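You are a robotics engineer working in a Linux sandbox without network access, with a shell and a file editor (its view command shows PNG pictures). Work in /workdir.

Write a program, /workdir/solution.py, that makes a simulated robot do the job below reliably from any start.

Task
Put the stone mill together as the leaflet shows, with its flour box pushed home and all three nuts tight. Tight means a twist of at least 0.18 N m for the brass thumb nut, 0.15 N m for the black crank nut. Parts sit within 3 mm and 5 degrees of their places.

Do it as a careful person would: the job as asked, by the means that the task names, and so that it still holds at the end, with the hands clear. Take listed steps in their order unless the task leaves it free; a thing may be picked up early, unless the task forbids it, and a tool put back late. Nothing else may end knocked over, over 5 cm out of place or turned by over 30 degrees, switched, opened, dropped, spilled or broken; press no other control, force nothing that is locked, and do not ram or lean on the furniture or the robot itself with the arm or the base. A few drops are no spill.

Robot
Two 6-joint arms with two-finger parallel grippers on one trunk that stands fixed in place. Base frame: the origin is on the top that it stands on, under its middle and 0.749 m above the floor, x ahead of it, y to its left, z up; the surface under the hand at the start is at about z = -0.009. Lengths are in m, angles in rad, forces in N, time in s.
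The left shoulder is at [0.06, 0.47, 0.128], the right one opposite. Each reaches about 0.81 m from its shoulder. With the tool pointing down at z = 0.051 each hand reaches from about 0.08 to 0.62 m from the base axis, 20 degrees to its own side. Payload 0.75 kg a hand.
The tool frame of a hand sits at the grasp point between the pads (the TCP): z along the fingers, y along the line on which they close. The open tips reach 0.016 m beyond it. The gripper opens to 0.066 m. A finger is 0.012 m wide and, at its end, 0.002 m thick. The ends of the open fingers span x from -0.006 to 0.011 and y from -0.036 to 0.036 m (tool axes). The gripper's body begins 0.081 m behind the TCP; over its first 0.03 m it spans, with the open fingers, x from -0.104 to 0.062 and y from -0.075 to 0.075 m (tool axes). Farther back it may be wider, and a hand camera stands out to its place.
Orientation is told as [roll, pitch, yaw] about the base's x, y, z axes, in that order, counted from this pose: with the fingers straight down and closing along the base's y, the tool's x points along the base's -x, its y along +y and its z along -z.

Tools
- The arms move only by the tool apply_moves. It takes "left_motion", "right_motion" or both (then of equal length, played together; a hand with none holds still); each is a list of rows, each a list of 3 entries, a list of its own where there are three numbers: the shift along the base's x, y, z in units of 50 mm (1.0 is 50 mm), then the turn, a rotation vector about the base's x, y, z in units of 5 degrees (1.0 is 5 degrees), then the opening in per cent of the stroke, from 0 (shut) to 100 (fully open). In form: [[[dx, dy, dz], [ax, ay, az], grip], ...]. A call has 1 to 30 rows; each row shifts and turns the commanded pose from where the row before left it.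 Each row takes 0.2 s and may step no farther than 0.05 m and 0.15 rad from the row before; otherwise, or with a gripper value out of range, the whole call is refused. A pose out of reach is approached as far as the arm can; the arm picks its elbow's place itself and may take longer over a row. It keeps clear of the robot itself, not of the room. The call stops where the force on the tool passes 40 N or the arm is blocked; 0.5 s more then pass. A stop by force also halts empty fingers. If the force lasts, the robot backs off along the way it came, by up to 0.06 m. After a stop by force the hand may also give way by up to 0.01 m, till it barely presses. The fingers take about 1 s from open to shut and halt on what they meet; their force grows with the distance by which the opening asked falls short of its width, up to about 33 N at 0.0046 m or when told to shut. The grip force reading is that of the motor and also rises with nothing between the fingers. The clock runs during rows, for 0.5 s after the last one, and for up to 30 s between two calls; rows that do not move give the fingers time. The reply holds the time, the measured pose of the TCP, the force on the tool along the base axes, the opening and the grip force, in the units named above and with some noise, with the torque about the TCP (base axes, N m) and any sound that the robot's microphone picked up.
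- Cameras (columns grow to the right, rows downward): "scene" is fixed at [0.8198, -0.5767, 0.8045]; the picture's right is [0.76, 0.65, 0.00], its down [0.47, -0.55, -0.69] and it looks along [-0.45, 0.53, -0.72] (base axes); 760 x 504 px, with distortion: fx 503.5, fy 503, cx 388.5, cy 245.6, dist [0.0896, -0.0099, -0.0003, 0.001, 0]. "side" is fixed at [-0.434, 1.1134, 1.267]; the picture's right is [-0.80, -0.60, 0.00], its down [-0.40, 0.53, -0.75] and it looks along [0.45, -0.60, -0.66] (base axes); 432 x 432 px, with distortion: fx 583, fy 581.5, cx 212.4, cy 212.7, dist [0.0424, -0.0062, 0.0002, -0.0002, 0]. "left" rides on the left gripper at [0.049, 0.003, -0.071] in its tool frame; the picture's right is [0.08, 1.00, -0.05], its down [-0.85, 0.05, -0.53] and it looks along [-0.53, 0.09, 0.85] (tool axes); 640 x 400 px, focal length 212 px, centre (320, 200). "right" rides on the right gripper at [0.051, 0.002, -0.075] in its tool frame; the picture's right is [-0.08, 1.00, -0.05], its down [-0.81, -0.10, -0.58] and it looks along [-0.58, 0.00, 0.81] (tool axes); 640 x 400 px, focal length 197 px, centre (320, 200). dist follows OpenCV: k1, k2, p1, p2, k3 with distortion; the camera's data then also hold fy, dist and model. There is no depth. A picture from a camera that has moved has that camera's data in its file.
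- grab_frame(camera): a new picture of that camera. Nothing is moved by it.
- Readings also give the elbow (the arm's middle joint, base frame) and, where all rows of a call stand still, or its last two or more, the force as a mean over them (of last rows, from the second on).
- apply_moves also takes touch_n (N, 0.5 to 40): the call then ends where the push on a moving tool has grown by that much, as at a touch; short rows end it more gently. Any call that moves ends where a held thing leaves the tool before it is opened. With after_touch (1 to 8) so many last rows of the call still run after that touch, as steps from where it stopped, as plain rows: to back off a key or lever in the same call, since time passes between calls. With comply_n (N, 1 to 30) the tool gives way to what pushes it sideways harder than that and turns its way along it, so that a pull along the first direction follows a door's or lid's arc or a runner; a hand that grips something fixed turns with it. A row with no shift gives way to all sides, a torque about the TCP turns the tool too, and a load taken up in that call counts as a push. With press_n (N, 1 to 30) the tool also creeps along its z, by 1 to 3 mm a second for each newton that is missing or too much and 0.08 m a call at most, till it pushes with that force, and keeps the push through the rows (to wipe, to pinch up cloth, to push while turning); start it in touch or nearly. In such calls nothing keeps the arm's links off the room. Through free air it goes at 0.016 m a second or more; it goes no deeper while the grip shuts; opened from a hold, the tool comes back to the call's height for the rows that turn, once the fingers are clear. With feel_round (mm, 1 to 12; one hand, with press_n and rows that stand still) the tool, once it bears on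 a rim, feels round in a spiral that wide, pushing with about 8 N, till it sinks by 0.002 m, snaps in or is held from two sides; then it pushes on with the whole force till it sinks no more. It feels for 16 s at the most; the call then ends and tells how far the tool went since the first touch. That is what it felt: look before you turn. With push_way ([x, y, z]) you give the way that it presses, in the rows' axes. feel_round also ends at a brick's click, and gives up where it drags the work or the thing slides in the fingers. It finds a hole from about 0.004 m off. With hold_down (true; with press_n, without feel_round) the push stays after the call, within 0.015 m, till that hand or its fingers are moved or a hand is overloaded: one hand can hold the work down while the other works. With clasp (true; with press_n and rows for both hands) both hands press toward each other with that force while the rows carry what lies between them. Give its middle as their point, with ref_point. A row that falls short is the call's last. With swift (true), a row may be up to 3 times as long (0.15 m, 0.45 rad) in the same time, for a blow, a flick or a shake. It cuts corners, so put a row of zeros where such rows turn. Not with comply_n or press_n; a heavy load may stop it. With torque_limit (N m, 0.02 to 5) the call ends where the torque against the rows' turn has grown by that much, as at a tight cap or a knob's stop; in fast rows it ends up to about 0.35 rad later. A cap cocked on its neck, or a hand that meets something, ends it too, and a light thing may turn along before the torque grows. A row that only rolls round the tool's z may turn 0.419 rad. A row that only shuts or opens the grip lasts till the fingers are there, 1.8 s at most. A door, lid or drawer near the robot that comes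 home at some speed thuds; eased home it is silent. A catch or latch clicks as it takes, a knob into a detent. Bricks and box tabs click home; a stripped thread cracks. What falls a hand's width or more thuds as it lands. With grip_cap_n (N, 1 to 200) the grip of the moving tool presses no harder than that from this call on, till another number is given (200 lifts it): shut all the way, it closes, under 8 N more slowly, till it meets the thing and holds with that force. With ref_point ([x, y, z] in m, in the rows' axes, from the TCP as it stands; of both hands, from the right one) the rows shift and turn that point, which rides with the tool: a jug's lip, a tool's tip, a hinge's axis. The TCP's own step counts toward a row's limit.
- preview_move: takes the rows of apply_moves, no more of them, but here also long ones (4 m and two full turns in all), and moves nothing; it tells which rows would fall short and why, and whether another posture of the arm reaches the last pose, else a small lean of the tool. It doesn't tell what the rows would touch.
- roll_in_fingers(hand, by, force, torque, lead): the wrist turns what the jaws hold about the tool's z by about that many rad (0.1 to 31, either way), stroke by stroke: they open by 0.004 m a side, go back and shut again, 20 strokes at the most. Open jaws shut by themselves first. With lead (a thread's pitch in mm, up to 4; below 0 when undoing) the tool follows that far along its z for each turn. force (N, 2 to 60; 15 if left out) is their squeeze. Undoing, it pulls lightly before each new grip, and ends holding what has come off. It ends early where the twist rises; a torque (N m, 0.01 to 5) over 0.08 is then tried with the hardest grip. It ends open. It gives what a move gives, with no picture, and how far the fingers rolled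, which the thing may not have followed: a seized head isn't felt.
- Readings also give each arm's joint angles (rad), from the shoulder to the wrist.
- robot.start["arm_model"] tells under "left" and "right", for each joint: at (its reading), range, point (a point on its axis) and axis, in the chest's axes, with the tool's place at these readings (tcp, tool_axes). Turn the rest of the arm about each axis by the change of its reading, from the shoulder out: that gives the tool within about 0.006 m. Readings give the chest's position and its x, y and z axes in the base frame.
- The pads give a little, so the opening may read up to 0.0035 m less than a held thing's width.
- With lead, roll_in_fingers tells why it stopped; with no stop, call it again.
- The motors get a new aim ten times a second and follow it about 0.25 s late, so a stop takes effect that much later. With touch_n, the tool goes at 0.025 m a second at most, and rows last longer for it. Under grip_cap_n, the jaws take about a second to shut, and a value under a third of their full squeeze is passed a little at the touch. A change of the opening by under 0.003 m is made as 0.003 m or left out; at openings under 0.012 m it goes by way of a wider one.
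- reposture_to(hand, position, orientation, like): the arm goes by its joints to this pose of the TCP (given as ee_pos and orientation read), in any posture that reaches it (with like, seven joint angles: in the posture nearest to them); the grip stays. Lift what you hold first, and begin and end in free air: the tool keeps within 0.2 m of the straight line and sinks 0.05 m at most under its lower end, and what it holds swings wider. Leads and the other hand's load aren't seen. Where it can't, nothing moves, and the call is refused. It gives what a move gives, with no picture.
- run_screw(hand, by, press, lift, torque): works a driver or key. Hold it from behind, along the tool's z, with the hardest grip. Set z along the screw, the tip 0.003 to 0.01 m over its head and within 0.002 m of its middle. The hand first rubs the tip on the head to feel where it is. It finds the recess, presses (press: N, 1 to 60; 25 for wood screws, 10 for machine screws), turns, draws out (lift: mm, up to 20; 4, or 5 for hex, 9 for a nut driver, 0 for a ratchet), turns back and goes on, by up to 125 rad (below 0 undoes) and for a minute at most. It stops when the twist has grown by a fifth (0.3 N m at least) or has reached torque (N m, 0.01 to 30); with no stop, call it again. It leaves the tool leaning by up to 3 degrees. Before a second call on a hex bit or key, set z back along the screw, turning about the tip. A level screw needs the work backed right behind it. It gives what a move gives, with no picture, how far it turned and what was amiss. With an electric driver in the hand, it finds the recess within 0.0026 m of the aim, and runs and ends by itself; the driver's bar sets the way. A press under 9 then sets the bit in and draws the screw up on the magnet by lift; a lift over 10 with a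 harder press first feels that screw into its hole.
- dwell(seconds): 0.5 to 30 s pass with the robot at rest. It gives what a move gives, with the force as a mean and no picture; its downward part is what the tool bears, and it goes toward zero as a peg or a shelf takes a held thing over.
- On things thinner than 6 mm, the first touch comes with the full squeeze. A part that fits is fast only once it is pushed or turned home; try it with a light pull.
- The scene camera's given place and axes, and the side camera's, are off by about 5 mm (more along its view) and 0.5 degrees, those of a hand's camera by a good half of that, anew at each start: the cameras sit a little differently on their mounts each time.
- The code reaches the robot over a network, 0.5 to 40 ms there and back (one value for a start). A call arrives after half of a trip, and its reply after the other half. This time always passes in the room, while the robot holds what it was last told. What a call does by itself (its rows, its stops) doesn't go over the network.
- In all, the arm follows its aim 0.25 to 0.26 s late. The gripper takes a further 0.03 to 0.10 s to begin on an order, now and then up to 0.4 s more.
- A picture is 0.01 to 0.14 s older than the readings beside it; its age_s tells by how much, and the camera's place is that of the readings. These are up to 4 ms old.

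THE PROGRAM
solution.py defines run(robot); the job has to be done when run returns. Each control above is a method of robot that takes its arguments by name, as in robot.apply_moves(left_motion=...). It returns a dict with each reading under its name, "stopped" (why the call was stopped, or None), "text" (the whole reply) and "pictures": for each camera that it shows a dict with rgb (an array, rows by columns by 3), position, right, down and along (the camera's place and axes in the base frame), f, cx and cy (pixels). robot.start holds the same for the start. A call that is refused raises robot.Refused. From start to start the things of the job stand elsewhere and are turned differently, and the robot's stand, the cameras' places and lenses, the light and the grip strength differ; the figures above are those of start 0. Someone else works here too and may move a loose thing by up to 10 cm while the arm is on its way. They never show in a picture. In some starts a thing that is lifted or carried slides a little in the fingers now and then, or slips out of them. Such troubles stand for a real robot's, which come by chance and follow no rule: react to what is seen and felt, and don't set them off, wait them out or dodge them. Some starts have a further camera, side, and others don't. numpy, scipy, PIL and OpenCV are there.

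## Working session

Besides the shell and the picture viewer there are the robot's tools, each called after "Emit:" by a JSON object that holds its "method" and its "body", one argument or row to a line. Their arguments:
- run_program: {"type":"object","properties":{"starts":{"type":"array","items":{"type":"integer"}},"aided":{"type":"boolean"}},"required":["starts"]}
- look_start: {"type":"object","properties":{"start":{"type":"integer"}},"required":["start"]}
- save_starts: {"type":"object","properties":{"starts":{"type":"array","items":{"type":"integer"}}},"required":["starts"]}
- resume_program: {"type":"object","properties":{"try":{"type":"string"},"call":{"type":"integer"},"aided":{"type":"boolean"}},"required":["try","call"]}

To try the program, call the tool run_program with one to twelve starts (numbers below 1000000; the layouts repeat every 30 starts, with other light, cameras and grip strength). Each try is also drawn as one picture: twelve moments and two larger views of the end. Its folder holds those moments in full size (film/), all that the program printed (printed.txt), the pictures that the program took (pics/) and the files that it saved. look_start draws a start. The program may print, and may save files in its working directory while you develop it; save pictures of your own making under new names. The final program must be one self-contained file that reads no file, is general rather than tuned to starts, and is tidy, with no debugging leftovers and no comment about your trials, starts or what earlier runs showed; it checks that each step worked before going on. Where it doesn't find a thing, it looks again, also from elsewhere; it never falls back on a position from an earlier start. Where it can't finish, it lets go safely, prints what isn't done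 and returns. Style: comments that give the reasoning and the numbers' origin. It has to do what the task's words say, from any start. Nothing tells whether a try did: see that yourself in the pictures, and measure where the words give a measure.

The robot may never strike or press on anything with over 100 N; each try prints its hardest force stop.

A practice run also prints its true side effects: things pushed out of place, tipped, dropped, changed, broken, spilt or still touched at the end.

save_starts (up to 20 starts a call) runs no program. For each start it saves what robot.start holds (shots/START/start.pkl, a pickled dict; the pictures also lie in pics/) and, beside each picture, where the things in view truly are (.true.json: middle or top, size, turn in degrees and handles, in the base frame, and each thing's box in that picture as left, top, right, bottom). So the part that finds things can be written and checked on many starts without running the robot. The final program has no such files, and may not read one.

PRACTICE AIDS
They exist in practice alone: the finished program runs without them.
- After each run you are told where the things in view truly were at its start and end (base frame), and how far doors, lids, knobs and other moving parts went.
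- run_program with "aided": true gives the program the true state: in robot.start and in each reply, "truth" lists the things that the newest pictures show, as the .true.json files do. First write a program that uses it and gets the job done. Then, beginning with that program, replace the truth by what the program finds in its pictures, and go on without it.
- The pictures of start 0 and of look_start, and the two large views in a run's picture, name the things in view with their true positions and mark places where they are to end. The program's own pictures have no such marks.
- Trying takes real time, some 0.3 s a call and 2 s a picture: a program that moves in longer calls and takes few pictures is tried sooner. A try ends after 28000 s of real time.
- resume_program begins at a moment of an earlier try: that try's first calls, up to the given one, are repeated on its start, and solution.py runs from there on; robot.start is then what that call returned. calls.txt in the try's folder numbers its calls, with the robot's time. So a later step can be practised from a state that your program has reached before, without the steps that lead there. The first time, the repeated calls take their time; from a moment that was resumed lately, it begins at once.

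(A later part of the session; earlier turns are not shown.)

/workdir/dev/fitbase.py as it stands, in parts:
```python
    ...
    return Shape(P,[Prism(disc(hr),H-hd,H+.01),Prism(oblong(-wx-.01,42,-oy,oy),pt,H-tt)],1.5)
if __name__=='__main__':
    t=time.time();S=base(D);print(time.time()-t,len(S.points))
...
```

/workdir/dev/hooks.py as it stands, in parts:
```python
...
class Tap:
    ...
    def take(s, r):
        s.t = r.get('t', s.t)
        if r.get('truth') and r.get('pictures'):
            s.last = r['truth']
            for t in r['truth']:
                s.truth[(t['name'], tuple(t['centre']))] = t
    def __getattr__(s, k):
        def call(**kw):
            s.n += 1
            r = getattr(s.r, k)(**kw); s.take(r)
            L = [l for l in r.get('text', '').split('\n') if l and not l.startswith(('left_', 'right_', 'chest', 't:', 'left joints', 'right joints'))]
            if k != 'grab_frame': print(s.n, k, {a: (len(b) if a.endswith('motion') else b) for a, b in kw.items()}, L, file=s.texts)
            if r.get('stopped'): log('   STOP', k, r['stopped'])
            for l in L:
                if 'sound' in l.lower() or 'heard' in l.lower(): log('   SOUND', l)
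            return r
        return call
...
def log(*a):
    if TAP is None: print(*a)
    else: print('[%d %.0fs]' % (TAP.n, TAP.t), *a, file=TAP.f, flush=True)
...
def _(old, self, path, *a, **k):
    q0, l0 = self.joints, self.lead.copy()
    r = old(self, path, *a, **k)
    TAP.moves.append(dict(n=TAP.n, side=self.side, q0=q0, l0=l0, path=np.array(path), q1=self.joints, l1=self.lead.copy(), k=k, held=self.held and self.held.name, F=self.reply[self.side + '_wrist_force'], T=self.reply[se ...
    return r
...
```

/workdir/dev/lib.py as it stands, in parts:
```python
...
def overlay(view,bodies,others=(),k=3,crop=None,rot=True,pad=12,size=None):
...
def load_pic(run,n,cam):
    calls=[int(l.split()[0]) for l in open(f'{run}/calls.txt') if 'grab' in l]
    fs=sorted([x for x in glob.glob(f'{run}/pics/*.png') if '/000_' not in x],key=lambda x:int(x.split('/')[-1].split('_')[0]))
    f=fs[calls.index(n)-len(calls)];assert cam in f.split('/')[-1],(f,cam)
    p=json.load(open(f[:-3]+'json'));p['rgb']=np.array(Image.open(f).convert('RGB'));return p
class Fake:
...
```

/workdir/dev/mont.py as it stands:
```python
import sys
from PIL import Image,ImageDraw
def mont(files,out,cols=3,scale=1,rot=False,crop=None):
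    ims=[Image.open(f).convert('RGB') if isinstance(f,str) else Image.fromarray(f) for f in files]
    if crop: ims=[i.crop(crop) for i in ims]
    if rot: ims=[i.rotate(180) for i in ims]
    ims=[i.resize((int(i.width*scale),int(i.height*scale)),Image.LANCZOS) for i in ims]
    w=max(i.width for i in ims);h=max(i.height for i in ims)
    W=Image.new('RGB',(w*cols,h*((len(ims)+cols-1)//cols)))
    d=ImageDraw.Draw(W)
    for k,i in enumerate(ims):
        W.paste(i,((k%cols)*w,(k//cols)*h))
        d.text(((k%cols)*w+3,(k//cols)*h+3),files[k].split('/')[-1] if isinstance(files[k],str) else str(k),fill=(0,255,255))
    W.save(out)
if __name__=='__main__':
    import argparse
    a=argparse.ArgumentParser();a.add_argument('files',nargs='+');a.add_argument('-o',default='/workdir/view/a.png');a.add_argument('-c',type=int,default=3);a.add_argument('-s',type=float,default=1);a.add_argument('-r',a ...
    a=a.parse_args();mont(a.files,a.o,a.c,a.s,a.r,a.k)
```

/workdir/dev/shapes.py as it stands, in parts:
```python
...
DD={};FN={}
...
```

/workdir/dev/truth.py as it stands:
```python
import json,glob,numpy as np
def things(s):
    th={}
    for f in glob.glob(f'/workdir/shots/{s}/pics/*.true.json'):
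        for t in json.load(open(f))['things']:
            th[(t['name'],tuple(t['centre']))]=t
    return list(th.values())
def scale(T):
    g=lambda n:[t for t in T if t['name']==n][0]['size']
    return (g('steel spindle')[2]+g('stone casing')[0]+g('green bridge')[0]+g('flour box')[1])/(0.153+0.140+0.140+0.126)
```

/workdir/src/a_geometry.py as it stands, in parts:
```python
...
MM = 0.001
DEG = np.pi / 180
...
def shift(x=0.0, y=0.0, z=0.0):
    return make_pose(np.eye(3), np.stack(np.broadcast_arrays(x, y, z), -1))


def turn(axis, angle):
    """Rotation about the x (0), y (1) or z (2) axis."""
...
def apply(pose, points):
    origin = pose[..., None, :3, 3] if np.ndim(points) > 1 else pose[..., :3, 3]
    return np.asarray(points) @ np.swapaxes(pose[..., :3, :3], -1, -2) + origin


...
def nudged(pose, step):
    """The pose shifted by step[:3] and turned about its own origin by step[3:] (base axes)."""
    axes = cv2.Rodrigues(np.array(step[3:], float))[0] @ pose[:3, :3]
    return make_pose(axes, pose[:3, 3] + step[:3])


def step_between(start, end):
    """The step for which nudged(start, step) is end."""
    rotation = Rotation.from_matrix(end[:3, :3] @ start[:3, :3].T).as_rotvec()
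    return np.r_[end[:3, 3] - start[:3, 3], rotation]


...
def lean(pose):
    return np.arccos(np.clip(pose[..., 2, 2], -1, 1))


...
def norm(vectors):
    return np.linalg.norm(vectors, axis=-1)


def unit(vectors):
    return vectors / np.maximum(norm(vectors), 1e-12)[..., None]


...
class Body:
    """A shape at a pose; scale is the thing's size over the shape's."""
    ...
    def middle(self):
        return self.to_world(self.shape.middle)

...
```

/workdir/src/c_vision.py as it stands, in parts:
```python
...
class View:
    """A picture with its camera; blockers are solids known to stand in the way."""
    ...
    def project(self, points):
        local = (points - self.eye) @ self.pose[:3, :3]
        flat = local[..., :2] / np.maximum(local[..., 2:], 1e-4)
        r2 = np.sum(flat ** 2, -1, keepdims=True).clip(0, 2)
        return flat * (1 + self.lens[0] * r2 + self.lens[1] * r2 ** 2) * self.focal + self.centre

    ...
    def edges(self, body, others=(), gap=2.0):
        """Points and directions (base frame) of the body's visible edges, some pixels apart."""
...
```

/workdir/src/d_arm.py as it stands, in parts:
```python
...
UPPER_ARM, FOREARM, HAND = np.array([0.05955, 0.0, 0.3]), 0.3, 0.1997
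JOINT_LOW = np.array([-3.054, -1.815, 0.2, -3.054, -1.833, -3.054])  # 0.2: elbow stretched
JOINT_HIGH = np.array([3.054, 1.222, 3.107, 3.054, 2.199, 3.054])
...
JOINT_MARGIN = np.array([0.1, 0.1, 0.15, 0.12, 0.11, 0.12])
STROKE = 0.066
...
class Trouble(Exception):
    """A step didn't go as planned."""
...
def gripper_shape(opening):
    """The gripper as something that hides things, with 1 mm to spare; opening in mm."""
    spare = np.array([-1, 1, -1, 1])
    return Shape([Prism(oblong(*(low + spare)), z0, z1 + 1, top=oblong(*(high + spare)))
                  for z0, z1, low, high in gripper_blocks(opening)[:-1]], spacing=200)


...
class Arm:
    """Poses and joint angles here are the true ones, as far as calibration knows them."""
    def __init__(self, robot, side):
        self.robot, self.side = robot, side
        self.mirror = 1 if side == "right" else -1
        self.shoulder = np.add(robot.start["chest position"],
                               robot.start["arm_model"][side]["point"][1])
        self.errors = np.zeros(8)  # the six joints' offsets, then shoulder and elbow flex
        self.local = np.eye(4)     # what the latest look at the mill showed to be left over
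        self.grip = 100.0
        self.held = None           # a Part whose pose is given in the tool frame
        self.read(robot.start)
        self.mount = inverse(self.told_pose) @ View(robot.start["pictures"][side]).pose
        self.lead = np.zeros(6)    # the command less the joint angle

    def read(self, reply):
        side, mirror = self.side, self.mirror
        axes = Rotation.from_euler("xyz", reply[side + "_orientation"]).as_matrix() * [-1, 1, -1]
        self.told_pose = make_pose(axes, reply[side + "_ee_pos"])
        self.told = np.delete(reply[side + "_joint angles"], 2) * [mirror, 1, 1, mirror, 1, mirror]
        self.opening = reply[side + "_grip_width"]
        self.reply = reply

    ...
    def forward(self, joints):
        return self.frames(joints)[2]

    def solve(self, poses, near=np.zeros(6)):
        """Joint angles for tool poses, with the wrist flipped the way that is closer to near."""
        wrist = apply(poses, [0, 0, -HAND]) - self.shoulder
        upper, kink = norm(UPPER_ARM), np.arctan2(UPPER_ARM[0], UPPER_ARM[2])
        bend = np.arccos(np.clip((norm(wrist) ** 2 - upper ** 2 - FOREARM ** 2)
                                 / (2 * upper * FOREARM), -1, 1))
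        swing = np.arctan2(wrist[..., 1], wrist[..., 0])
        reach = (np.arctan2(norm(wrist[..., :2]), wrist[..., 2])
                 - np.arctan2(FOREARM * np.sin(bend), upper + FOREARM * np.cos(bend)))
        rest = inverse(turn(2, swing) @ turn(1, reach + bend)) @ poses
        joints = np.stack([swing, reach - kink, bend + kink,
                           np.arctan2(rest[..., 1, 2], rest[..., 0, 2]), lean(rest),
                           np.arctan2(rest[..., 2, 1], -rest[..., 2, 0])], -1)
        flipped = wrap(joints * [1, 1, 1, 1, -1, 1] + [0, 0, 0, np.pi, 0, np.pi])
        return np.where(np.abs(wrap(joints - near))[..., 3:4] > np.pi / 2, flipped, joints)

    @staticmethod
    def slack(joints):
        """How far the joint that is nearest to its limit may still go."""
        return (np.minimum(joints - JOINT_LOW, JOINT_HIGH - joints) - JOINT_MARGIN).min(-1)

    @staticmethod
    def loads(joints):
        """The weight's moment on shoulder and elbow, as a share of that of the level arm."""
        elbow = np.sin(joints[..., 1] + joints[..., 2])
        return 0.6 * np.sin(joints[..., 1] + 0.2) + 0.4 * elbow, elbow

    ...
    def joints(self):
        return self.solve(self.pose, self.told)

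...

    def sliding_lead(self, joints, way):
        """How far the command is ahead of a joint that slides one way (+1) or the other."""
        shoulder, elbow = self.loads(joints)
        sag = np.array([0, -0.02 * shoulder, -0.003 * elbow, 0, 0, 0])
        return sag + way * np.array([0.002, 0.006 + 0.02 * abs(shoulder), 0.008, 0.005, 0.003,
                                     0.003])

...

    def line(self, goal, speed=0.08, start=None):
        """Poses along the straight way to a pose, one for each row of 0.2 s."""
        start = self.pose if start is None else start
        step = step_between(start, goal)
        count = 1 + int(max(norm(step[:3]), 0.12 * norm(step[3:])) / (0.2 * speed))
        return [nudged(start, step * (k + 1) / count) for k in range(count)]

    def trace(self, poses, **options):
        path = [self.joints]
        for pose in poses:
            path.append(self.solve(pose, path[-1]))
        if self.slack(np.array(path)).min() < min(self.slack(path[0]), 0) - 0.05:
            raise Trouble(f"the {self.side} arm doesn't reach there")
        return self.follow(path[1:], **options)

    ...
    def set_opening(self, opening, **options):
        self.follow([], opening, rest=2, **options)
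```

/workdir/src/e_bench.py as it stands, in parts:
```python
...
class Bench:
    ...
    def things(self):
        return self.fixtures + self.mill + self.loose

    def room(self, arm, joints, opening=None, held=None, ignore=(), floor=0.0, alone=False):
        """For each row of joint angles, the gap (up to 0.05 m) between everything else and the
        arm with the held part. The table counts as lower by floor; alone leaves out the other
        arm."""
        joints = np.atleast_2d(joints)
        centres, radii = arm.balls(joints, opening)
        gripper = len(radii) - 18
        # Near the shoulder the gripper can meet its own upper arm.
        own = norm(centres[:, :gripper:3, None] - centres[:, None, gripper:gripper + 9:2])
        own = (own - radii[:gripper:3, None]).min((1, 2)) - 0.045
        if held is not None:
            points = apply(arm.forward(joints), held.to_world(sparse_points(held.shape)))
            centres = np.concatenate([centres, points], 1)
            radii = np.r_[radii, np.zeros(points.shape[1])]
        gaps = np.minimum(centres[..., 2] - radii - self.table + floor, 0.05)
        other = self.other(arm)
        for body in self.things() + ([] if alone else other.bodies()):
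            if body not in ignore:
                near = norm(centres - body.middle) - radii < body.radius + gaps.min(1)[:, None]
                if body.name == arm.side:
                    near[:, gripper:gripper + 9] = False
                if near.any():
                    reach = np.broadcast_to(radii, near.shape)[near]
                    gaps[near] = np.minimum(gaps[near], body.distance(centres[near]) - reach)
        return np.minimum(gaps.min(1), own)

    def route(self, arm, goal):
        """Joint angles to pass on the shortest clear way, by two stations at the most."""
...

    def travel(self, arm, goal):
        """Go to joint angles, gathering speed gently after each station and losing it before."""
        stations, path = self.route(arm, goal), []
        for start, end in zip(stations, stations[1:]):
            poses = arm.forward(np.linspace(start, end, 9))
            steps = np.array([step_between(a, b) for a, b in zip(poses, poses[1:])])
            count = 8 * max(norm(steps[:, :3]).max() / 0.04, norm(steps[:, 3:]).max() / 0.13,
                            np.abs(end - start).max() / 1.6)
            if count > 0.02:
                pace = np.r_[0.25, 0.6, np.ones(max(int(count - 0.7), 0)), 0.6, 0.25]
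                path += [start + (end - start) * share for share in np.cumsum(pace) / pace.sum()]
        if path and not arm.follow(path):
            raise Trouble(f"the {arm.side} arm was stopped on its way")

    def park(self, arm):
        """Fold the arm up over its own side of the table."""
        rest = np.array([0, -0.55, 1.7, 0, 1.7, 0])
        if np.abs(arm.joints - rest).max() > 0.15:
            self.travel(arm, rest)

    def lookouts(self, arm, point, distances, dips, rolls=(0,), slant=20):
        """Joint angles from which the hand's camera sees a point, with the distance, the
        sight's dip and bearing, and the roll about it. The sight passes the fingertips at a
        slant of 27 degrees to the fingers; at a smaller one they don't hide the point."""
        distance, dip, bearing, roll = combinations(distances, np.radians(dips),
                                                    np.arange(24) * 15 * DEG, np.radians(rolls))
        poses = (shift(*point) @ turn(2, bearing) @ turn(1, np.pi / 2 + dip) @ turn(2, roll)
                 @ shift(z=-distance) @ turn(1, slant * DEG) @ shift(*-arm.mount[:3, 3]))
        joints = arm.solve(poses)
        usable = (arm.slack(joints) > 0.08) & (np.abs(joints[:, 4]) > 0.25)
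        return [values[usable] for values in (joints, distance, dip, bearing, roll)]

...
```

View /workdir/view/a.png

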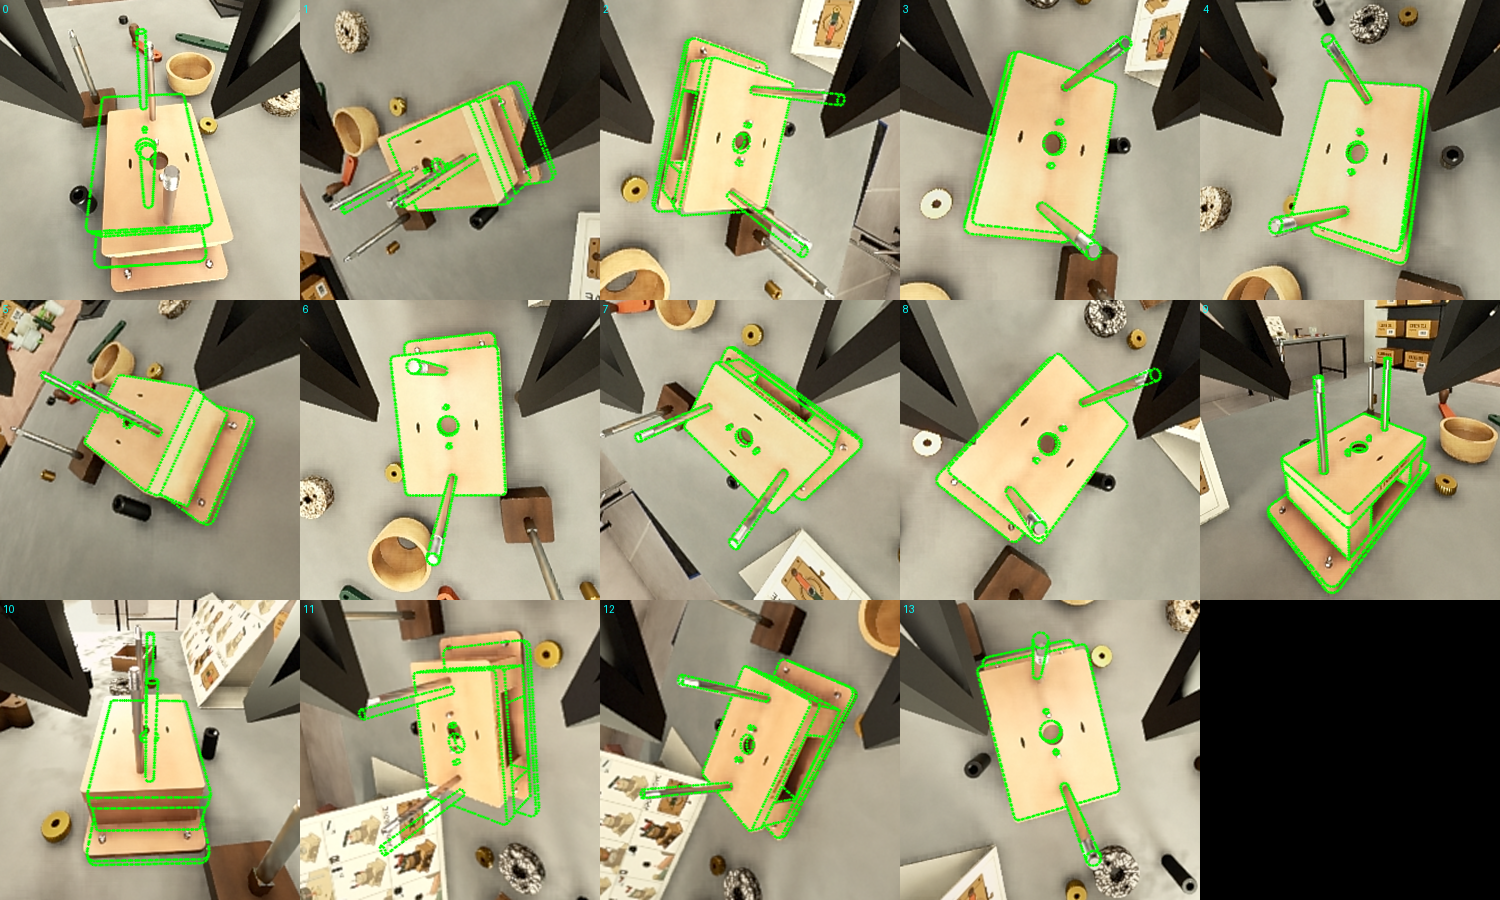

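Emit:
{"method": "run_program", "body": {
  "starts": [6,12,4],
  "aided": true
}}

```text
start 6: the program ran to its end; ended at 632 s after 205 calls; force stops 0; side effects: none; picture: runs/011_start6/film.png
truly, at the start (base frame, m): flour box middle [0.363, 0.444, 0.012], turned 163.0 degrees; brass bush middle [0.576, -0.166, 0.004], turned -132.0 degrees; grey bed stone middle [0.346, 0.3, 0.0], turned -64.0 degrees; steel spindle middle [0.488, -0.047, 0.073], turned 91.0 degrees; beige runner stone middle [0.17, -0.03, 0.001], turned -64.0 degrees; stone casing middle [0.132, 0.201, 0.014], turned 166.0 degrees; wooden hopper middle [0.316, -0.101, 0.014], turned 57.0 degrees; black pillar middle [0.267, 0.313, 0.014], turned -20.0 degrees; black pillar middle [0.488, 0.112, 0.014], turned -155.0 degrees; green bridge middle [0.254, -0.238, -0.004], turned -35.0 degrees; orange crank middle [0.394, -0.226, 0.018], turned -55.0 degrees; brass thumb nut middle [0.307, 0.011, -0.001], turned -84.0 degrees; brass thumb nut middle [0.405, 0.313, -0.001], turned 1.0 degrees; black crank nut middle [0.45, -0.385, 0.001], turned 139.0 degrees; spindle block middle [0.488, -0.047, 0.005], turned -85.0 degrees; leaflet middle [0.595, 0.431, 0.122], turned -92.0 degrees
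truly, at the end (base frame, m): flour box middle [0.363, 0.444, 0.012], turned 163.0 degrees; brass bush middle [0.576, -0.166, 0.004], turned -132.0 degrees; grey bed stone middle [0.346, 0.3, 0.0], turned -64.0 degrees; steel spindle middle [0.488, -0.047, 0.073], turned 91.0 degrees; beige runner stone middle [0.17, -0.03, 0.001], turned -64.0 degrees; stone casing middle [0.132, 0.201, 0.014], turned 166.0 degrees; wooden hopper middle [0.316, -0.101, 0.014], turned 57.0 degrees; black pillar middle [0.267, 0.313, 0.014], turned -20.0 degrees; black pillar middle [0.488, 0.112, 0.014], turned -155.0 degrees; green bridge middle [0.254, -0.238, -0.004], turned -35.0 degrees; orange crank middle [0.394, -0.226, 0.018], turned -55.0 degrees; brass thumb nut middle [0.307, 0.011, -0.001], turned -84.0 degrees; brass thumb nut middle [0.405, 0.313, -0.001], turned 1.0 degrees; black crank nut middle [0.45, -0.385, 0.001], turned 139.0 degrees; leaflet middle [0.595, 0.431, 0.122], turned -92.0 degrees

start 12: the program ran to its end; ended at 628 s after 210 calls; force stops 2, the hardest at 49 N; side effects: none; picture: runs/011_start12/film.png
truly, at the start (base frame, m): flour box middle [0.524, -0.108, 0.015], turned -102.0 degrees; brass bush middle [0.167, -0.163, 0.007], turned -98.0 degrees; grey bed stone middle [0.24, 0.453, 0.003], turned -102.0 degrees; steel spindle middle [0.528, 0.077, 0.074], turned -11.0 degrees; beige runner stone middle [0.609, 0.022, 0.005], turned -147.0 degrees; stone casing middle [0.132, 0.157, 0.017], turned 162.0 degrees; wooden hopper middle [0.339, 0.483, 0.017], turned -179.0 degrees; black pillar middle [0.424, 0.598, 0.017], turned 73.0 degrees; black pillar middle [0.021, 0.321, 0.017], turned 34.0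 degrees; green bridge middle [0.391, -0.311, 0.0], turned 154.0 degrees; orange crank middle [0.313, -0.166, 0.021], turned -87.0 degrees; brass thumb nut middle [0.231, -0.068, 0.003], turned 15.0 degrees; brass thumb nut middle [0.261, 0.62, 0.003], turned -70.0 degrees; black crank nut middle [0.322, -0.032, 0.004], turned 82.0 degrees; leaflet middle [0.597, 0.43, 0.138], turned -88.0 degrees; spindle block middle [0.528, 0.077, 0.008], turned -110.0 degrees
truly, at the end (base frame, m): flour box middle [0.524, -0.108, 0.015], turned -102.0 degrees; brass bush middle [0.167, -0.163, 0.007], turned -98.0 degrees; grey bed stone middle [0.24, 0.453, 0.003], turned -102.0 degrees; steel spindle middle [0.528, 0.077, 0.074], turned -11.0 degrees; beige runner stone middle [0.609, 0.022, 0.005], turned -147.0 degrees; stone casing middle [0.132, 0.157, 0.017], turned 162.0 degrees; wooden hopper middle [0.339, 0.483, 0.017], turned -179.0 degrees; black pillar middle [0.424, 0.598, 0.017], turned 73.0 degrees; black pillar middle [0.021, 0.321, 0.017], turned 34.0 degrees; green bridge middle [0.391, -0.311, 0.0], turned 154.0 degrees; orange crank middle [0.313, -0.166, 0.021], turned -87.0 degrees; brass thumb nut middle [0.231, -0.068, 0.003], turned 15.0 degrees; brass thumb nut middle [0.261, 0.62, 0.003], turned -70.0 degrees; black crank nut middle [0.322, -0.032, 0.004], turned 82.0 degrees; spindle block middle [0.528, 0.077, 0.008], turned -110.0 degrees; leaflet middle [0.597, 0.43, 0.138], turned -88.0 degrees

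start 4: the program ran to its end; ended at 594 s after 207 calls; force stops 0; side effects: none; picture: runs/011_start4/film.png
truly, at the start (base frame, m): flour box middle [0.261, 0.496, 0.02], turned -37.0 degrees; brass bush middle [0.182, -0.009, 0.012], turned -111.0 degrees; grey bed stone middle [0.394, -0.17, 0.008], turned 84.0 degrees; steel spindle middle [0.456, -0.048, 0.081], turned -7.0 degrees; beige runner stone middle [0.091, 0.222, 0.009], turned -149.0 degrees; stone casing middle [0.355, 0.299, 0.022], turned -171.0 degrees; wooden hopper middle [0.306, -0.057, 0.022], turned 11.0 degrees; black pillar middle [0.249, 0.258, 0.022], turned 59.0 degrees; black pillar middle [0.391, 0.45, 0.022], turned 123.0 degrees; green bridge middle [0.462, 0.065, 0.004], turned 134.0 degrees; orange crank middle [0.087, -0.295, 0.026], turned 74.0 degrees; brass thumb nut middle [0.046, -0.088, 0.007], turned 87.0 degrees; brass thumb nut middle [0.413, -0.234, 0.007], turned 17.0 degrees; black crank nut middle [0.132, 0.293, 0.009], turned 81.0 degrees; spindle block middle [0.456, -0.048, 0.013], turned -42.0 degrees
truly, at the end (base frame, m): flour box middle [0.261, 0.496, 0.02], turned -37.0 degrees; brass bush middle [0.182, -0.009, 0.012], turned -111.0 degrees; grey bed stone middle [0.394, -0.17, 0.008], turned 84.0 degrees; steel spindle middle [0.456, -0.048, 0.081], turned -7.0 degrees; beige runner stone middle [0.091, 0.222, 0.009], turned -149.0 degrees; stone casing middle [0.355, 0.299, 0.022], turned -171.0 degrees; wooden hopper middle [0.306, -0.057, 0.022], turned 11.0 degrees; black pillar middle [0.249, 0.258, 0.022], turned 59.0 degrees; black pillar middle [0.391, 0.45, 0.022], turned 123.0 degrees; green bridge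 middle [0.462, 0.065, 0.004], turned 134.0 degrees; orange crank middle [0.087, -0.295, 0.026], turned 74.0 degrees; brass thumb nut middle [0.046, -0.088, 0.007], turned 87.0 degrees; brass thumb nut middle [0.413, -0.234, 0.007], turned 17.0 degrees; black crank nut middle [0.132, 0.293, 0.009], turned 81.0 degrees; leaflet middle [0.606, 0.435, 0.136], turned -88.0 degrees
```

```bash
cd /workdir; for s in 6 12 4; do grep -A2 "mill " runs/011_start$s/out.log; tail -1 runs/011_start$s/out.log; done; grep -B1 -A1 STOP runs/011_start12/out.log | cut -c1-220; grep -v '\[\]' runs/011_start*/texts.log | cut -c1-330 | head; python - <<'EOF'
import sys;sys.path.insert(0,'dev')
from lib import *
for s in(6,12,4):
  V,M=pickle.load(open(f'runs/011_start{s}/log.pkl','rb'));a=Arm(Fake(0),'left')
  for side in('left','right'):
    E=np.array([np.r_[m['q1']-m['path'][-1],step_between(a.forward(m['path'][-1]),a.forward(m['q1']))[:3]] for m in M if m['side']==side and m['n']>90 and m['l1'].any()])*1000;print(s,side,E.mean(0).round(),E.std(0).round())
  for m in M:
    if not m['l1'].any():print(m['n'],m['q0'],m['q1'],m['path'][-1],m['F'])
EOF
```

```text
[84 268s] mill [398.1   85.59 -12.74] -179.53500467386965 1.056291839234617 2
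[84 268s] [-15.29   9.21  -0.32  -6.7  -54.75  38.64   2.53   5.58] [ 51.91  -1.49 -71.95]
[84 268s] [-10.96   1.59  -6.3    0.29  23.6   60.64   5.83   2.53] [ 44.19   9.48 -67.64]
[205 632s] cpu 70.359355555
[81 245s] mill [335.71 141.33  -8.48] -176.78171551260598 1.015902061559473 2
[81 245s] [ -0.71   4.04   9.7  -12.42 -33.89  29.33   4.49  -2.91] [ 55.47  -1.05 -76.81]
[81 245s] [ 30.99  -2.37 -14.04 -70.66 -33.05  84.47  12.49   6.38] [ 50.83   1.2  -70.64]
[210 628s] cpu 70.38891970799999
[83 263s] mill [335.92 115.15  -3.26] -178.10124588371718 1.0561962074363325 7
[83 263s] [ 20.49  13.37   2.01 -84.89 -41.77 -58.42   0.16  -9.61] [ 52.47   1.07 -70.97]
[83 263s] [-22.82 -10.63  10.67  42.19 -24.7  -11.01  12.7    5.97] [ 49.07   7.67 -75.71]
[207 594s] cpu 69.610360085
[192 590s] base 0.20735321778012256 75.0 [  -0.87   -1.37    3.54  130.7    95.17 -340.14] [ 1.32  0.83  0.47 -0.35  1.47 -2.66]
[194 594s]    STOP apply_moves stopped in row 7 (right hand): the force on the tool passed its limit at 49 N (the readings are from after the stop); the commanded pose is now the measured one
[195 596s]    STOP apply_moves stopped in row 3 (right hand): the force on the tool passed its limit at 48 N (the readings are from after the stop); the commanded pose is now the measured one
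[198 602s] bridge 0.14308512106669846 14.999999999999998 [  81.7    93.65   60.71 -530.17 -103.91  376.83] [ 0.32 -0.04  2.85 -0.26 -0.73  0.1 ]
runs/011_start12/texts.log:60 apply_moves {'right_motion': 30} ['right hand out of reach, approached as far as the arm can: row 14 (row 14: joint 6 at its end (1 is at the shoulder); short by 0.005 m and 0.122 rad)']
runs/011_start12/texts.log:63 apply_moves {'right_motion': 28} ["right hand out of reach, approached as far as the arm can: row 12 (row 12: the arm can't take that pose from this posture; short by 0.007 m and 0.087 rad)"]
runs/011_start12/texts.log:68 apply_moves {'right_motion': 30} ['right hand out of reach, approached as far as the arm can: row 1 (row 1: the arm is stretched; short by 0.012 m and 0.017 rad)']
runs/011_start12/texts.log:86 apply_moves {'left_motion': 22} ["left hand out of reach, approached as far as the arm can: row 22 (row 22: the arm would meet the robot's body; short by 0.007 m and 0.0 rad)"]
runs/011_start12/texts.log:89 apply_moves {'left_motion': 10} ["left hand out of reach, approached as far as the arm can: row 10 (row 10: the arm would meet the robot's body; short by 0.003 m and 0.0 rad)"]
runs/011_start12/texts.log:98 apply_moves {'left_motion': 25} ["left hand out of reach, approached as far as the arm can: row 22 (row 22: the arm would meet the robot's body; short by 0.006 m and 0.0 rad)"]
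runs/011_start12/texts.log:100 apply_moves {'left_motion': 30} ["left hand out of reach, approached as far as the arm can: row 22 (row 22: the arm would meet the robot's body; short by 0.001 m and 0.105 rad)"]
runs/011_start12/texts.log:139 apply_moves {'left_motion': 26} ['left hand out of reach, approached as far as the arm can: row 22 (row 22: the arm is stretched; short by 0.004 m and 0.035 rad)']
runs/011_start12/texts.log:164 apply_moves {'right_motion': 28} ["right hand out of reach, approached as far as the arm can: row 16 (row 16: the arm can't take that pose from this posture; short by 0.008 m and 0.087 rad)"]
runs/011_start12/texts.log:191 apply_moves {'right_motion': 4} ['right hand out of reach, approached as far as the arm can: row 1 (row 1: the arm is stretched; short by 0.002 m and 0.122 rad)']
6 left [  1.   5. -10.  -4.  10.   3.   0.  -0.   0.] [ 5. 10. 11. 14. 12. 20.  1.  1.  2.]
6 right [  7.   1. -32. -22.  45.  -4.   1.   6.   4.] [ 34.  43.  90. 137. 146.  15.   5.  31.  20.]
12 left [  4.  -3. -21.  -5.  20. -25.  -0.   0.   3.] [ 24.  76.  97.  26.  85. 156.   3.   3.  13.]
12 right [  31.   80. -132.  -60.  122.  148.   10.   25.   -6.] [152. 344. 325. 183. 236. 524.  54.  76.  55.]
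194 [ 1.32  0.95  0.22 -0.35  1.62 -2.33] [ 1.14  0.65  0.91 -0.13  1.26 -1.84] [ 0.98  0.06  2.7   1.22 -0.87 -0.42] [-0.2, -2.7, 2.0]
195 [ 1.14  0.65  0.91 -0.13  1.26 -1.84] [ 1.14  0.63  0.96 -0.11  1.2  -1.78] [ 0.72 -0.02  2.83  0.59 -0.76 -0.21] [-0.6, 0.5, 1.7]
4 left [ 44. -19.   3. -57.   5. 135.  -1.   0.   2.] [207.  85.  48. 272.  50. 661.   5.   2.   9.]
4 right [ 10. -36.  40. -38. -75. -87.  -3.   4.   6.] [ 41. 184. 283. 205. 436. 581.  22.  19.  22.]
```

```bash
cd /workdir && python - <<'EOF'
import sys;sys.path.insert(0,'dev')
from lib import *
for s in(6,12,4):
  V,M=pickle.load(open(f'runs/011_start{s}/log.pkl','rb'));a=Arm(Fake(0),'left')
  tx={int(l.split()[0]):l.split('can:')[-1][:130] for l in open(f'runs/011_start{s}/texts.log') if '[]' not in l};n0=0
  for m in M:
    t=[tx[n] for n in range(n0+1,m['n']+1) if n in tx];n0=m['n']
    if abs(m['q1']-m['path'][-1]).max()>0.1 or (t and s==12):print(s,m['n'],len(m['path']),m['q0'],m['path'][-1],m['q1'],t)
EOF
```

```text
6 30 43 [-0.73  0.38  1.13 -0.12  1.51  0.86] [-0.33 -0.57  2.58  1.53 -0.68  1.89] [-0.33 -0.48  2.17  0.35  0.02  2.61] [" row 6 (row 6: joint 6 at its end (1 is at the shoulder); short by 0.019 m and 0.105 rad)']\n"]
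6 33 55 [-0.32 -0.49  2.2   0.51 -0.01  2.46] [-0.36 -0.53  2.42 -1.19  0.55 -2.56] [-0.36 -0.54  2.42 -1.31  0.56 -2.46] []
6 59 39 [ 0.73  0.5   1.04  0.4   1.31 -0.84] [ 1.35 -0.03  2.02 -1.36  0.41 -2.42] [ 1.35 -0.03  2.   -1.23  0.43 -2.55] []
6 178 40 [ 1.17  0.7   0.66 -0.3   1.4  -2.21] [ 0.38  0.14  2.66  0.51 -0.74 -0.19] [ 0.57 -0.04  2.2  -0.23  0.05 -0.22] [' row 27 (row 27: the arm can\'t take that pose from this posture; short by 0.007 m and 0.035 rad)"]\n', ' row 1 (row 1: the arm can\'t take that pose from this posture; short by 0.024 m and 0.105 rad)"]\n']
6 189 34 [ 0.96  0.4   1.5  -0.62  0.8   1.02] [ 0.8   0.69  0.81 -0.01  1.38 -2.05] [ 0.79  0.78  0.66  0.01  1.5  -2.06] []
12 61 69 [ 1.55  0.08  1.85 -1.29  0.63 -2.42] [ 1.56  0.06  2.03  1.47 -0.73  2.01] [ 1.56  0.08  2.05  0.72 -0.63  0.51] [" row 14 (row 14: joint 6 at its end (1 is at the shoulder); short by 0.005 m and 0.122 rad)']\n"]
12 63 28 [ 1.57  0.08  2.05  0.72 -0.63  0.52] [ 1.41  0.38  1.3  -0.54  0.85  2.81] [ 1.41  0.07  1.84  0.55 -0.05  0.96] [' row 12 (row 12: the arm can\'t take that pose from this posture; short by 0.007 m and 0.087 rad)"]\n']
12 66 37 [ 1.41  0.07  1.84  0.55 -0.05  0.96] [ 1.25  0.74  0.47 -0.24  1.43 -2.7 ] [ 1.26  0.86  0.22 -0.28  1.59 -2.71] []
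12 69 57 [ 1.26  0.86  0.22 -0.28  1.59 -2.71] [ 1.41  0.38  1.3  -0.54  0.85  2.81] [ 1.35  0.74  1.01 -0.63  0.71  0.46] [" row 1 (row 1: the arm is stretched; short by 0.012 m and 0.017 rad)']\n"]
12 79 30 [ 1.38  0.64  0.91 -0.6   1.15 -2.17] [ 1.25  0.71  0.53 -0.14  1.62  0.44] [ 1.25  0.84  0.3  -0.15  1.76  0.44] []
12 86 52 [-1.09  0.2   2.39 -0.49  1.55  2.85] [-2.13 -0.17  2.48  0.25  1.31 -2.77] [-2.13 -0.17  2.46  0.24  1.33 -2.77] [' row 22 (row 22: the arm would meet the robot\'s body; short by 0.007 m and 0.0 rad)"]\n']
12 89 40 [-2.13 -0.17  2.46  0.24  1.33 -2.77] [-1.96 -0.45  2.63  0.    0.95  0.92] [-1.98 -0.44  2.62  0.    0.96  0.9 ] [' row 10 (row 10: the arm would meet the robot\'s body; short by 0.003 m and 0.0 rad)"]\n']
12 98 25 [-1.31 -0.01  2.06 -0.01  1.09 -1.05] [-1.24  0.1   2.61  0.73  1.36 -2.81] [-1.23 -0.02  2.57  0.73  1.48 -2.69] [' row 22 (row 22: the arm would meet the robot\'s body; short by 0.006 m and 0.0 rad)"]\n']
12 101 48 [-1.23 -0.02  2.57  0.73  1.48 -2.69] [ 0.24 -0.07  2.34 -0.27  1.34  2.72] [ 0.36 -0.42  2.58 -0.39  1.07  1.89] [' row 22 (row 22: the arm would meet the robot\'s body; short by 0.001 m and 0.105 rad)"]\n']
12 139 26 [-0.96  0.95  0.52  0.69  1.59 -1.43] [-0.66  0.78  0.68 -0.07  1.52 -2.76] [-0.67  0.91  0.24 -0.05  1.86 -2.76] [" row 22 (row 22: the arm is stretched; short by 0.004 m and 0.035 rad)']\n"]
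12 164 28 [ 1.2   0.13  2.05 -0.01  0.98  0.67] [ 1.64  0.26  2.33  1.49 -0.9  -0.65] [ 1.44  0.13  2.18  0.95 -0.01 -0.21] [' row 16 (row 16: the arm can\'t take that pose from this posture; short by 0.008 m and 0.087 rad)"]\n']
12 191 34 [ 1.39  0.58  1.08 -0.58  1.08  1.04] [ 1.32  0.83  0.47 -0.35  1.47 -2.66] [ 1.32  0.95  0.22 -0.35  1.62 -2.33] [" row 1 (row 1: the arm is stretched; short by 0.002 m and 0.122 rad)']\n"]
12 194 49 [ 1.32  0.95  0.22 -0.35  1.62 -2.33] [ 0.98  0.06  2.7   1.22 -0.87 -0.42] [ 1.14  0.65  0.91 -0.13  1.26 -1.84] [" row 2 (row 2: the arm is stretched; short by 0.012 m and 0.017 rad)']\n", "194 apply_moves {'right_motion': 19} ['stops so far: 1, the hardest at 49 N', 'stopped in row 7 (right hand): the force on the too"]
12 195 40 [ 1.14  0.65  0.91 -0.13  1.26 -1.84] [ 0.72 -0.02  2.83  0.59 -0.76 -0.21] [ 1.14  0.63  0.96 -0.11  1.2  -1.78] ["195 apply_moves {'right_motion': 30} ['stops so far: 2, the hardest at 49 N', 'stopped in row 3 (right hand): the force on the too"]
12 197 31 [ 1.14  0.63  0.96 -0.11  1.2  -1.78] [ 0.32 -0.04  2.85 -0.26 -0.73  0.1 ] [ 0.55 -0.03  2.3  -0.86  0.01  0.25] [' row 21 (row 21: the arm can\'t take that pose from this posture; short by 0.018 m and 0.087 rad)", \'stops so far: 2, the hardest a', "197 apply_moves {'right_motion': 1} ['stops so far: 2, the hardest at 49 N']\n"]
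12 199 18 [ 0.55 -0.03  2.3  -0.86  0.01  0.25] [ 0.79  0.15  2.06 -0.62  1.03  1.92] [ 0.81  0.16  2.01 -0.68  1.12  1.97] ["199 apply_moves {'right_motion': 18} ['stops so far: 2, the hardest at 49 N']\n"]
12 201 24 [ 0.81  0.16  2.01 -0.68  1.12  1.97] [ 0.48  0.17  1.91 -0.    1.06 -1.35] [ 0.48  0.18  1.9   0.01  1.08 -1.34] ["201 apply_moves {'right_motion': 24} ['stops so far: 2, the hardest at 49 N']\n"]
12 203 20 [ 0.48  0.18  1.9   0.01  1.08 -1.34] [ 0.77  0.29  2.16  0.57 -0.39 -0.41] [ 0.7   0.2   2.09  0.22 -0.01 -0.39] [' row 13 (row 13: the arm can\'t take that pose from this posture; short by 0.006 m and 0.105 rad)", \'stops so far: 2, the hardest a']
12 205 13 [ 0.7   0.2   2.09  0.22 -0.01 -0.39] [ 0.44  0.5   1.52  0.76  0.79 -1.33] [ 0.44  0.5   1.52  0.93  0.79 -1.49] ["205 apply_moves {'right_motion': 13} ['stops so far: 2, the hardest at 49 N']\n"]
12 208 38 [ 0.44  0.5   1.52  0.93  0.79 -1.49] [0.65 0.98 0.45 0.   1.72 2.48] [ 0.66  1.07  0.25 -0.01  1.83  2.49] ["207 apply_moves {'right_motion': 30} ['stops so far: 2, the hardest at 49 N']\n", "208 apply_moves {'right_motion': 8} ['stops so far: 2, the hardest at 49 N']\n"]
12 210 19 [ 0.66  1.07  0.25 -0.01  1.83  2.49] [ 0.   -0.55  1.7   0.    1.7   0.  ] [ 0.65  1.09  0.2  -0.01  1.87  2.48] [" row 1 (row 1: the arm is stretched; short by 0.022 m and 0.035 rad)', 'stops so far: 2, the hardest at 49 N']\n"]
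4 59 45 [ 1.29  0.54  0.85 -0.3   1.52  0.02] [ 1.59 -0.02  2.09  1.5  -0.76  1.98] [ 1.32  0.41  1.25  0.68 -0.01  1.7 ] [' row 25 (row 25: the arm can\'t take that pose from this posture; short by 0.004 m and 0.035 rad)"]\n', ' row 1 (row 1: the arm can\'t take that pose from this posture; short by 0.015 m and 0.105 rad)"]\n']
4 62 40 [1.32 0.42 1.23 0.97 0.01 1.42] [ 1.05  0.07  1.79  0.26  0.35 -2.69] [ 1.07  0.03  1.73 -0.09  0.49 -2.35] []
4 71 43 [ 0.75  0.64  0.86  0.65  1.32 -2.55] [ 1.47 -0.04  1.88 -0.76  0.55  2.84] [ 1.47 -0.05  1.86 -0.67  0.57  2.74] []
4 81 30 [1.05 0.19 1.5  0.24 0.95 0.33] [ 1.59 -0.02  2.09  1.5  -0.76  1.98] [1.29 0.08 1.72 0.48 0.01 1.78] [' row 16 (row 16: the arm can\'t take that pose from this posture; short by 0.004 m and 0.122 rad)"]\n']
4 83 20 [1.29 0.08 1.72 0.46 0.01 1.79] [ 0.   -0.55  1.7   0.    1.7   0.  ] [-0.04 -0.53  1.65  0.2   1.75 -0.2 ] []
4 91 43 [-1.41 -0.24  2.35  0.01  1.03 -2.2 ] [-0.18  0.1   2.61 -0.82  1.32  2.78] [-0.18 -0.07  2.59 -0.79  1.46  2.63] [' row 8 (row 8: the arm would meet the robot\'s body; short by 0.006 m and 0.0 rad)"]\n']
4 94 43 [-0.18 -0.07  2.59 -0.79  1.46  2.63] [-1.73 -0.33  2.64  0.62  1.01 -2.12] [-0.74 -0.7   2.86 -0.68  0.83  1.05] [' row 17 (row 17: the arm would meet the robot\'s body; short by 0.004 m and 0.122 rad)"]\n']
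4 161 31 [ 1.08  0.22  2.38 -0.8  -0.6   0.43] [ 1.44  0.88  0.88 -0.36  1.84  1.74] [ 1.37 -0.07  2.24 -0.86 -0.04  0.86] [' row 9 (row 9: the arm can\'t take that pose from this posture; short by 0.008 m and 0.035 rad)"]\n']
4 164 34 [ 1.37 -0.07  2.24 -0.86 -0.04  0.86] [1.19 0.42 1.63 0.29 1.07 2.65] [ 1.36  0.23  2.09 -0.04 -0.17  0.08] [' row 2 (row 2: the arm can\'t take that pose from this posture; short by 0.003 m and 0.035 rad)"]\n']
4 173 26 [1.01 0.46 1.43 0.   1.26 1.81] [ 0.97  0.2   1.95 -1.46 -0.29  1.28] [ 0.97  0.2   1.91 -1.45  0.    1.66] [' row 22 (row 22: the arm can\'t take that pose from this posture; short by 0.013 m and 0.122 rad)"]\n']
4 175 18 [ 0.97  0.2   1.91 -1.45  0.    1.66] [ 1.38  0.44  1.26 -0.6   1.02  1.06] [ 1.37  0.44  1.25 -0.03  1.03  0.49] []
4 180 34 [1.02 0.57 0.93 0.27 1.25 2.28] [ 0.65  0.12  2.56 -0.22 -0.6   0.11] [ 0.76  0.06  2.31 -0.9  -0.23  1.34] [' row 24 (row 24: the arm can\'t take that pose from this posture; short by 0.014 m and 0.122 rad)"]\n']
4 198 45 [ 1.    0.35  1.55 -0.64  0.8   1.09] [ 0.78  0.81  0.57  0.12  1.69 -2.85] [ 0.78  0.93  0.35  0.12  1.83 -2.83] []
```

```bash
cd /workdir && python - <<'EOF'
s=open('/workdir/src/d_arm.py').read()
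a=s.index('JOINT_LOW');b=s.index('STROKE')
s=s[:a]+'''# The elbow is stretched at 0.2, and the robot doesn't take its wrist through straight (0).
JOINT_LOW = np.array([-3.054, -1.815, 0.2, -3.054, 0.0, -3.054])
JOINT_HIGH = np.array([3.054, 1.222, 3.107, 3.054, 2.199, 3.054])
# Room for the readings' offsets (up to 0.09 rad) and for the command's lead over the joint.
# Near those two straight postures a millimetre at the tool takes much of a joint's way.
JOINT_LOW += [0.1, 0.1, 0.38, 0.2, 0.3, 0.2]
JOINT_HIGH -= [0.1, 0.08, 0.2, 0.2, 0.12, 0.2]
'''+s[b:]
a=s.index('    def solve(');b=s.index('        wrist = apply(poses')
s=s[:a]+'''    def solve(self, poses):
        """Joint angles for tool poses; out of reach, the elbow comes out stretched."""
'''+s[b:]
a=s.index('        joints = np.stack([swing');b=s.index('    @staticmethod\n    def slack')
s=s[:a]+'''        return np.stack([swing, reach - kink, bend + kink,
                         np.arctan2(rest[..., 1, 2], rest[..., 0, 2]), lean(rest),
                         np.arctan2(rest[..., 2, 1], -rest[..., 2, 0])], -1)

'''+s[b:]
s=s.replace("(np.minimum(joints - JOINT_LOW, JOINT_HIGH - joints) - JOINT_MARGIN).min(-1)","np.minimum(joints - JOINT_LOW, JOINT_HIGH - joints).min(-1)")
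s=s.replace("self.solve(self.pose, self.told)","self.solve(self.pose)")
s=s.replace('''        self.lead = np.zeros(6)    # the command less the joint angle
''','''        self.aim = self.told_pose  # the commanded pose, from which rows count
        self.learnt = np.zeros((2, 6))  # see leads()
''')
a=s.index('    def sliding_lead');b=s.index('    def line(')
s=s[:a]+'''    def leads(self, joints):
        """How far the command is ahead of each joint as it slides backward, and forward: a
        rough rule from watching the arm, plus what its latest moves have shown."""
        shoulder, elbow = self.loads(joints)
        sag = np.array([0, -0.02 * shoulder, -0.003 * elbow, 0, 0, 0])
        friction = np.array([0.002, 0.006 + 0.02 * abs(shoulder), 0.008, 0.005, 0.003, 0.003])
        return np.sort([sag - friction, sag + friction] + self.learnt, axis=0)

    @property
    def lead(self):
        return self.solve(self.aim) - self.solve(self.told_pose)

    def follow(self, path, opening=None, touching=False, rest=0, **options):
        """Go through rows of joint angles; False if the call was cut short. A joint stays put
        till its command is ahead by what friction takes, so that lead is added as it sets off."""
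        if opening is not None:
            self.grip = float(np.clip(100 * opening / STROKE, 0, 100))
        before = self.joints
        offsets = self.solve(self.told_pose) - before
        lead, sliding, steps = np.clip(self.lead, *self.leads(before)), np.zeros(6), []
        for joints in path:
            share = np.clip(np.abs(joints - before) / 0.012, 0, 1)
            lead += share * (np.choose(joints > before, self.leads(joints)) - lead)
            sliding += share * (np.sign(joints - before) - sliding)
            step = step_between(self.aim, self.forward(joints + offsets + lead))
            count = 1 + int(max(norm(step[:3]) / 0.049, norm(step[3:]) / 0.148))
            steps += [step / count] * count
            self.aim, before = nudged(self.aim, step), joints
        rows = [[list(step[:3] / 0.05), list(step[3:] / (5 * DEG)), self.grip]
                for step in steps + [np.zeros(6)] * rest]
        for first in range(0, len(rows), 30):
            self.read(self.robot.apply_moves(**{self.side + "_motion": rows[first:first + 30]},
                                             **options))
            if self.reply["stopped"] or "out of reach" in self.reply["text"]:
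                self.aim = self.told_pose
                return False
        if not touching:
            low, high = self.lead - self.leads(self.joints)
            self.learnt[0] += np.where(low < 0, 0.8, 0.7 * (-sliding).clip(0, 1)) * low
            self.learnt[1] += np.where(high > 0, 0.8, 0.7 * sliding.clip(0, 1)) * high
            self.learnt = self.learnt.clip(-0.06, 0.06)
        return True

    def restate_aim(self):
        """Rows add up with some drift, and not at all across a stop. A posture is absolute."""
        angles = Rotation.from_matrix(self.aim[:3, :3] * [-1, 1, -1]).as_euler("xyz")
        with contextlib.suppress(self.robot.Refused):
            self.read(self.robot.reposture_to(
                hand=self.side, position=list(self.aim[:3, 3]), orientation=list(angles),
                like=self.reply[self.side + "_joint angles"]))

'''+s[b:]
s=s.replace('''        path = [self.joints]
        for pose in poses:
            path.append(self.solve(pose, path[-1]))
        if self.slack(np.array(path)).min() < min(self.slack(path[0]), 0) - 0.05:
            raise Trouble(f"the {self.side} arm doesn't reach there")
        return self.follow(path[1:], **options)''','''        path = self.solve(np.array(poses))
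        if self.slack(path).min() < min(self.slack(self.joints), 0) - 0.15:
            raise Trouble(f"the {self.side} arm doesn't reach there")
        return self.follow(path, **options)''').replace("self.follow([], opening, rest=2, **options)","self.follow([], opening, touching=True, rest=2, **options)")
open('/workdir/src/d_arm.py','w').write(s)
s=open('/workdir/src/a_geometry.py').read()
open('/workdir/src/a_geometry.py','w').write("import contextlib\n"+s)
s=open('/workdir/src/e_bench.py').read()
a=s.index('    def travel(');b=s.index('    def park(')
s=s[:a]+'''    def travel(self, arm, goal):
        """Go to joint angles, gathering speed gently after each station and losing it before."""
        stations, path = self.route(arm, goal), []
        for start, end in zip(stations, stations[1:]):
            poses = arm.forward(np.linspace(start, end, 9))
            steps = np.array([step_between(a, b) for a, b in zip(poses, poses[1:])])
            count = 8 * max(norm(steps[:, :3]).max() / 0.04, norm(steps[:, 3:]).max() / 0.13,
                            np.abs(end - start).max() / 1.6)
            if count > 0.02:
                pace = np.r_[0.25, 0.6, np.ones(max(int(count - 0.7), 0)), 0.6, 0.25]
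                path += [start + (end - start) * share for share in np.cumsum(pace) / pace.sum()]
        arrived = arm.follow(path)
        arm.restate_aim()
        if not arrived:
            raise Trouble(f"the {arm.side} arm was stopped on its way")

'''+s[b:]
s=s.replace("usable = (arm.slack(joints) > 0.08) & (np.abs(joints[:, 4]) > 0.25)","usable = arm.slack(joints) > 0.08")
s=s.replace(".min((1, 2)) - 0.045",".min((1, 2)) - 0.075").replace("# Near the shoulder the gripper can meet its own upper arm.","# The robot keeps its gripper some centimetres off its own upper arm.")
open('/workdir/src/e_bench.py','w').write(s)
s=open('/workdir/dev/hooks.py').read()
s=s.replace("k=k, held","k=k, ok=r, held").replace("            for l in L:\n","            for l in L:\n                if 'out of reach' in l: log('   REACH', l[-90:])\n")
s=s.replace("            r = getattr(s.r, k)(**kw); s.take(r)\n","            try: r = getattr(s.r, k)(**kw)\n            except s.Refused as e: log('   REFUSED', k, e); raise\n            s.take(r)\n")
open('/workdir/dev/hooks.py','w').write(s)
EOF
cat > dev/closeups.py <<'EOF'
from shapes import *
def gather(name):
    out=[]
    for s in(6,12,4):
        run=f'runs/011_start{s}';V,M=pickle.load(open(run+'/log.pkl','rb'));sc=truth.scale(truth.things(s))*1.031
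        for v in V:
            if 'what' in v and v['what'][0]==name:
                w=View(load_pic(run,v['n'],v['side']),v['pose'],[Body('g',gripper_shape(66),v['tool'])]);P=v['what'][1]
                S=FN[name](DD[name])
                if name in('casing','bridge','box','bed','runner'):P=P@turn(2,np.pi/2)
                if name=='base':P=P@turn(2,np.pi)
                P=P@shift(*(-S.middle[:2]*sc*MM));b=Body(name,S,P,sc)
                if norm(w.eye-b.middle)<0.3 and len(w.edges(b)[0])>20: out.append((s,w,b))
    return out
if __name__=='__main__':
    ims=[]
    for name in sys.argv[2:]:
        G=gather(name);G.sort(key=lambda g:unit(g[1].eye-g[2].middle)[2]+3*norm(g[1].eye-g[2].middle))
        for s,w,b in G[:int(sys.argv[1])]:
            A=w.project(w.edges(b)[0]);c=(A.min(0)+A.max(0))/2;h=min((A.max(0)-A.min(0)).max()/2+10,199);c=np.clip(c,h,w.size-h)
            ims.append(overlay(w,[],crop=(int(c[0]-h),int(c[1]-h),int(c[0]+h),int(c[1]+h)),size=380))
    mont(ims,'view/a.png',5)
EOF
python dev/closeups.py 2 spindle hopper crank box casing bridge cap thumb bush base
```

```text
(no output)
```

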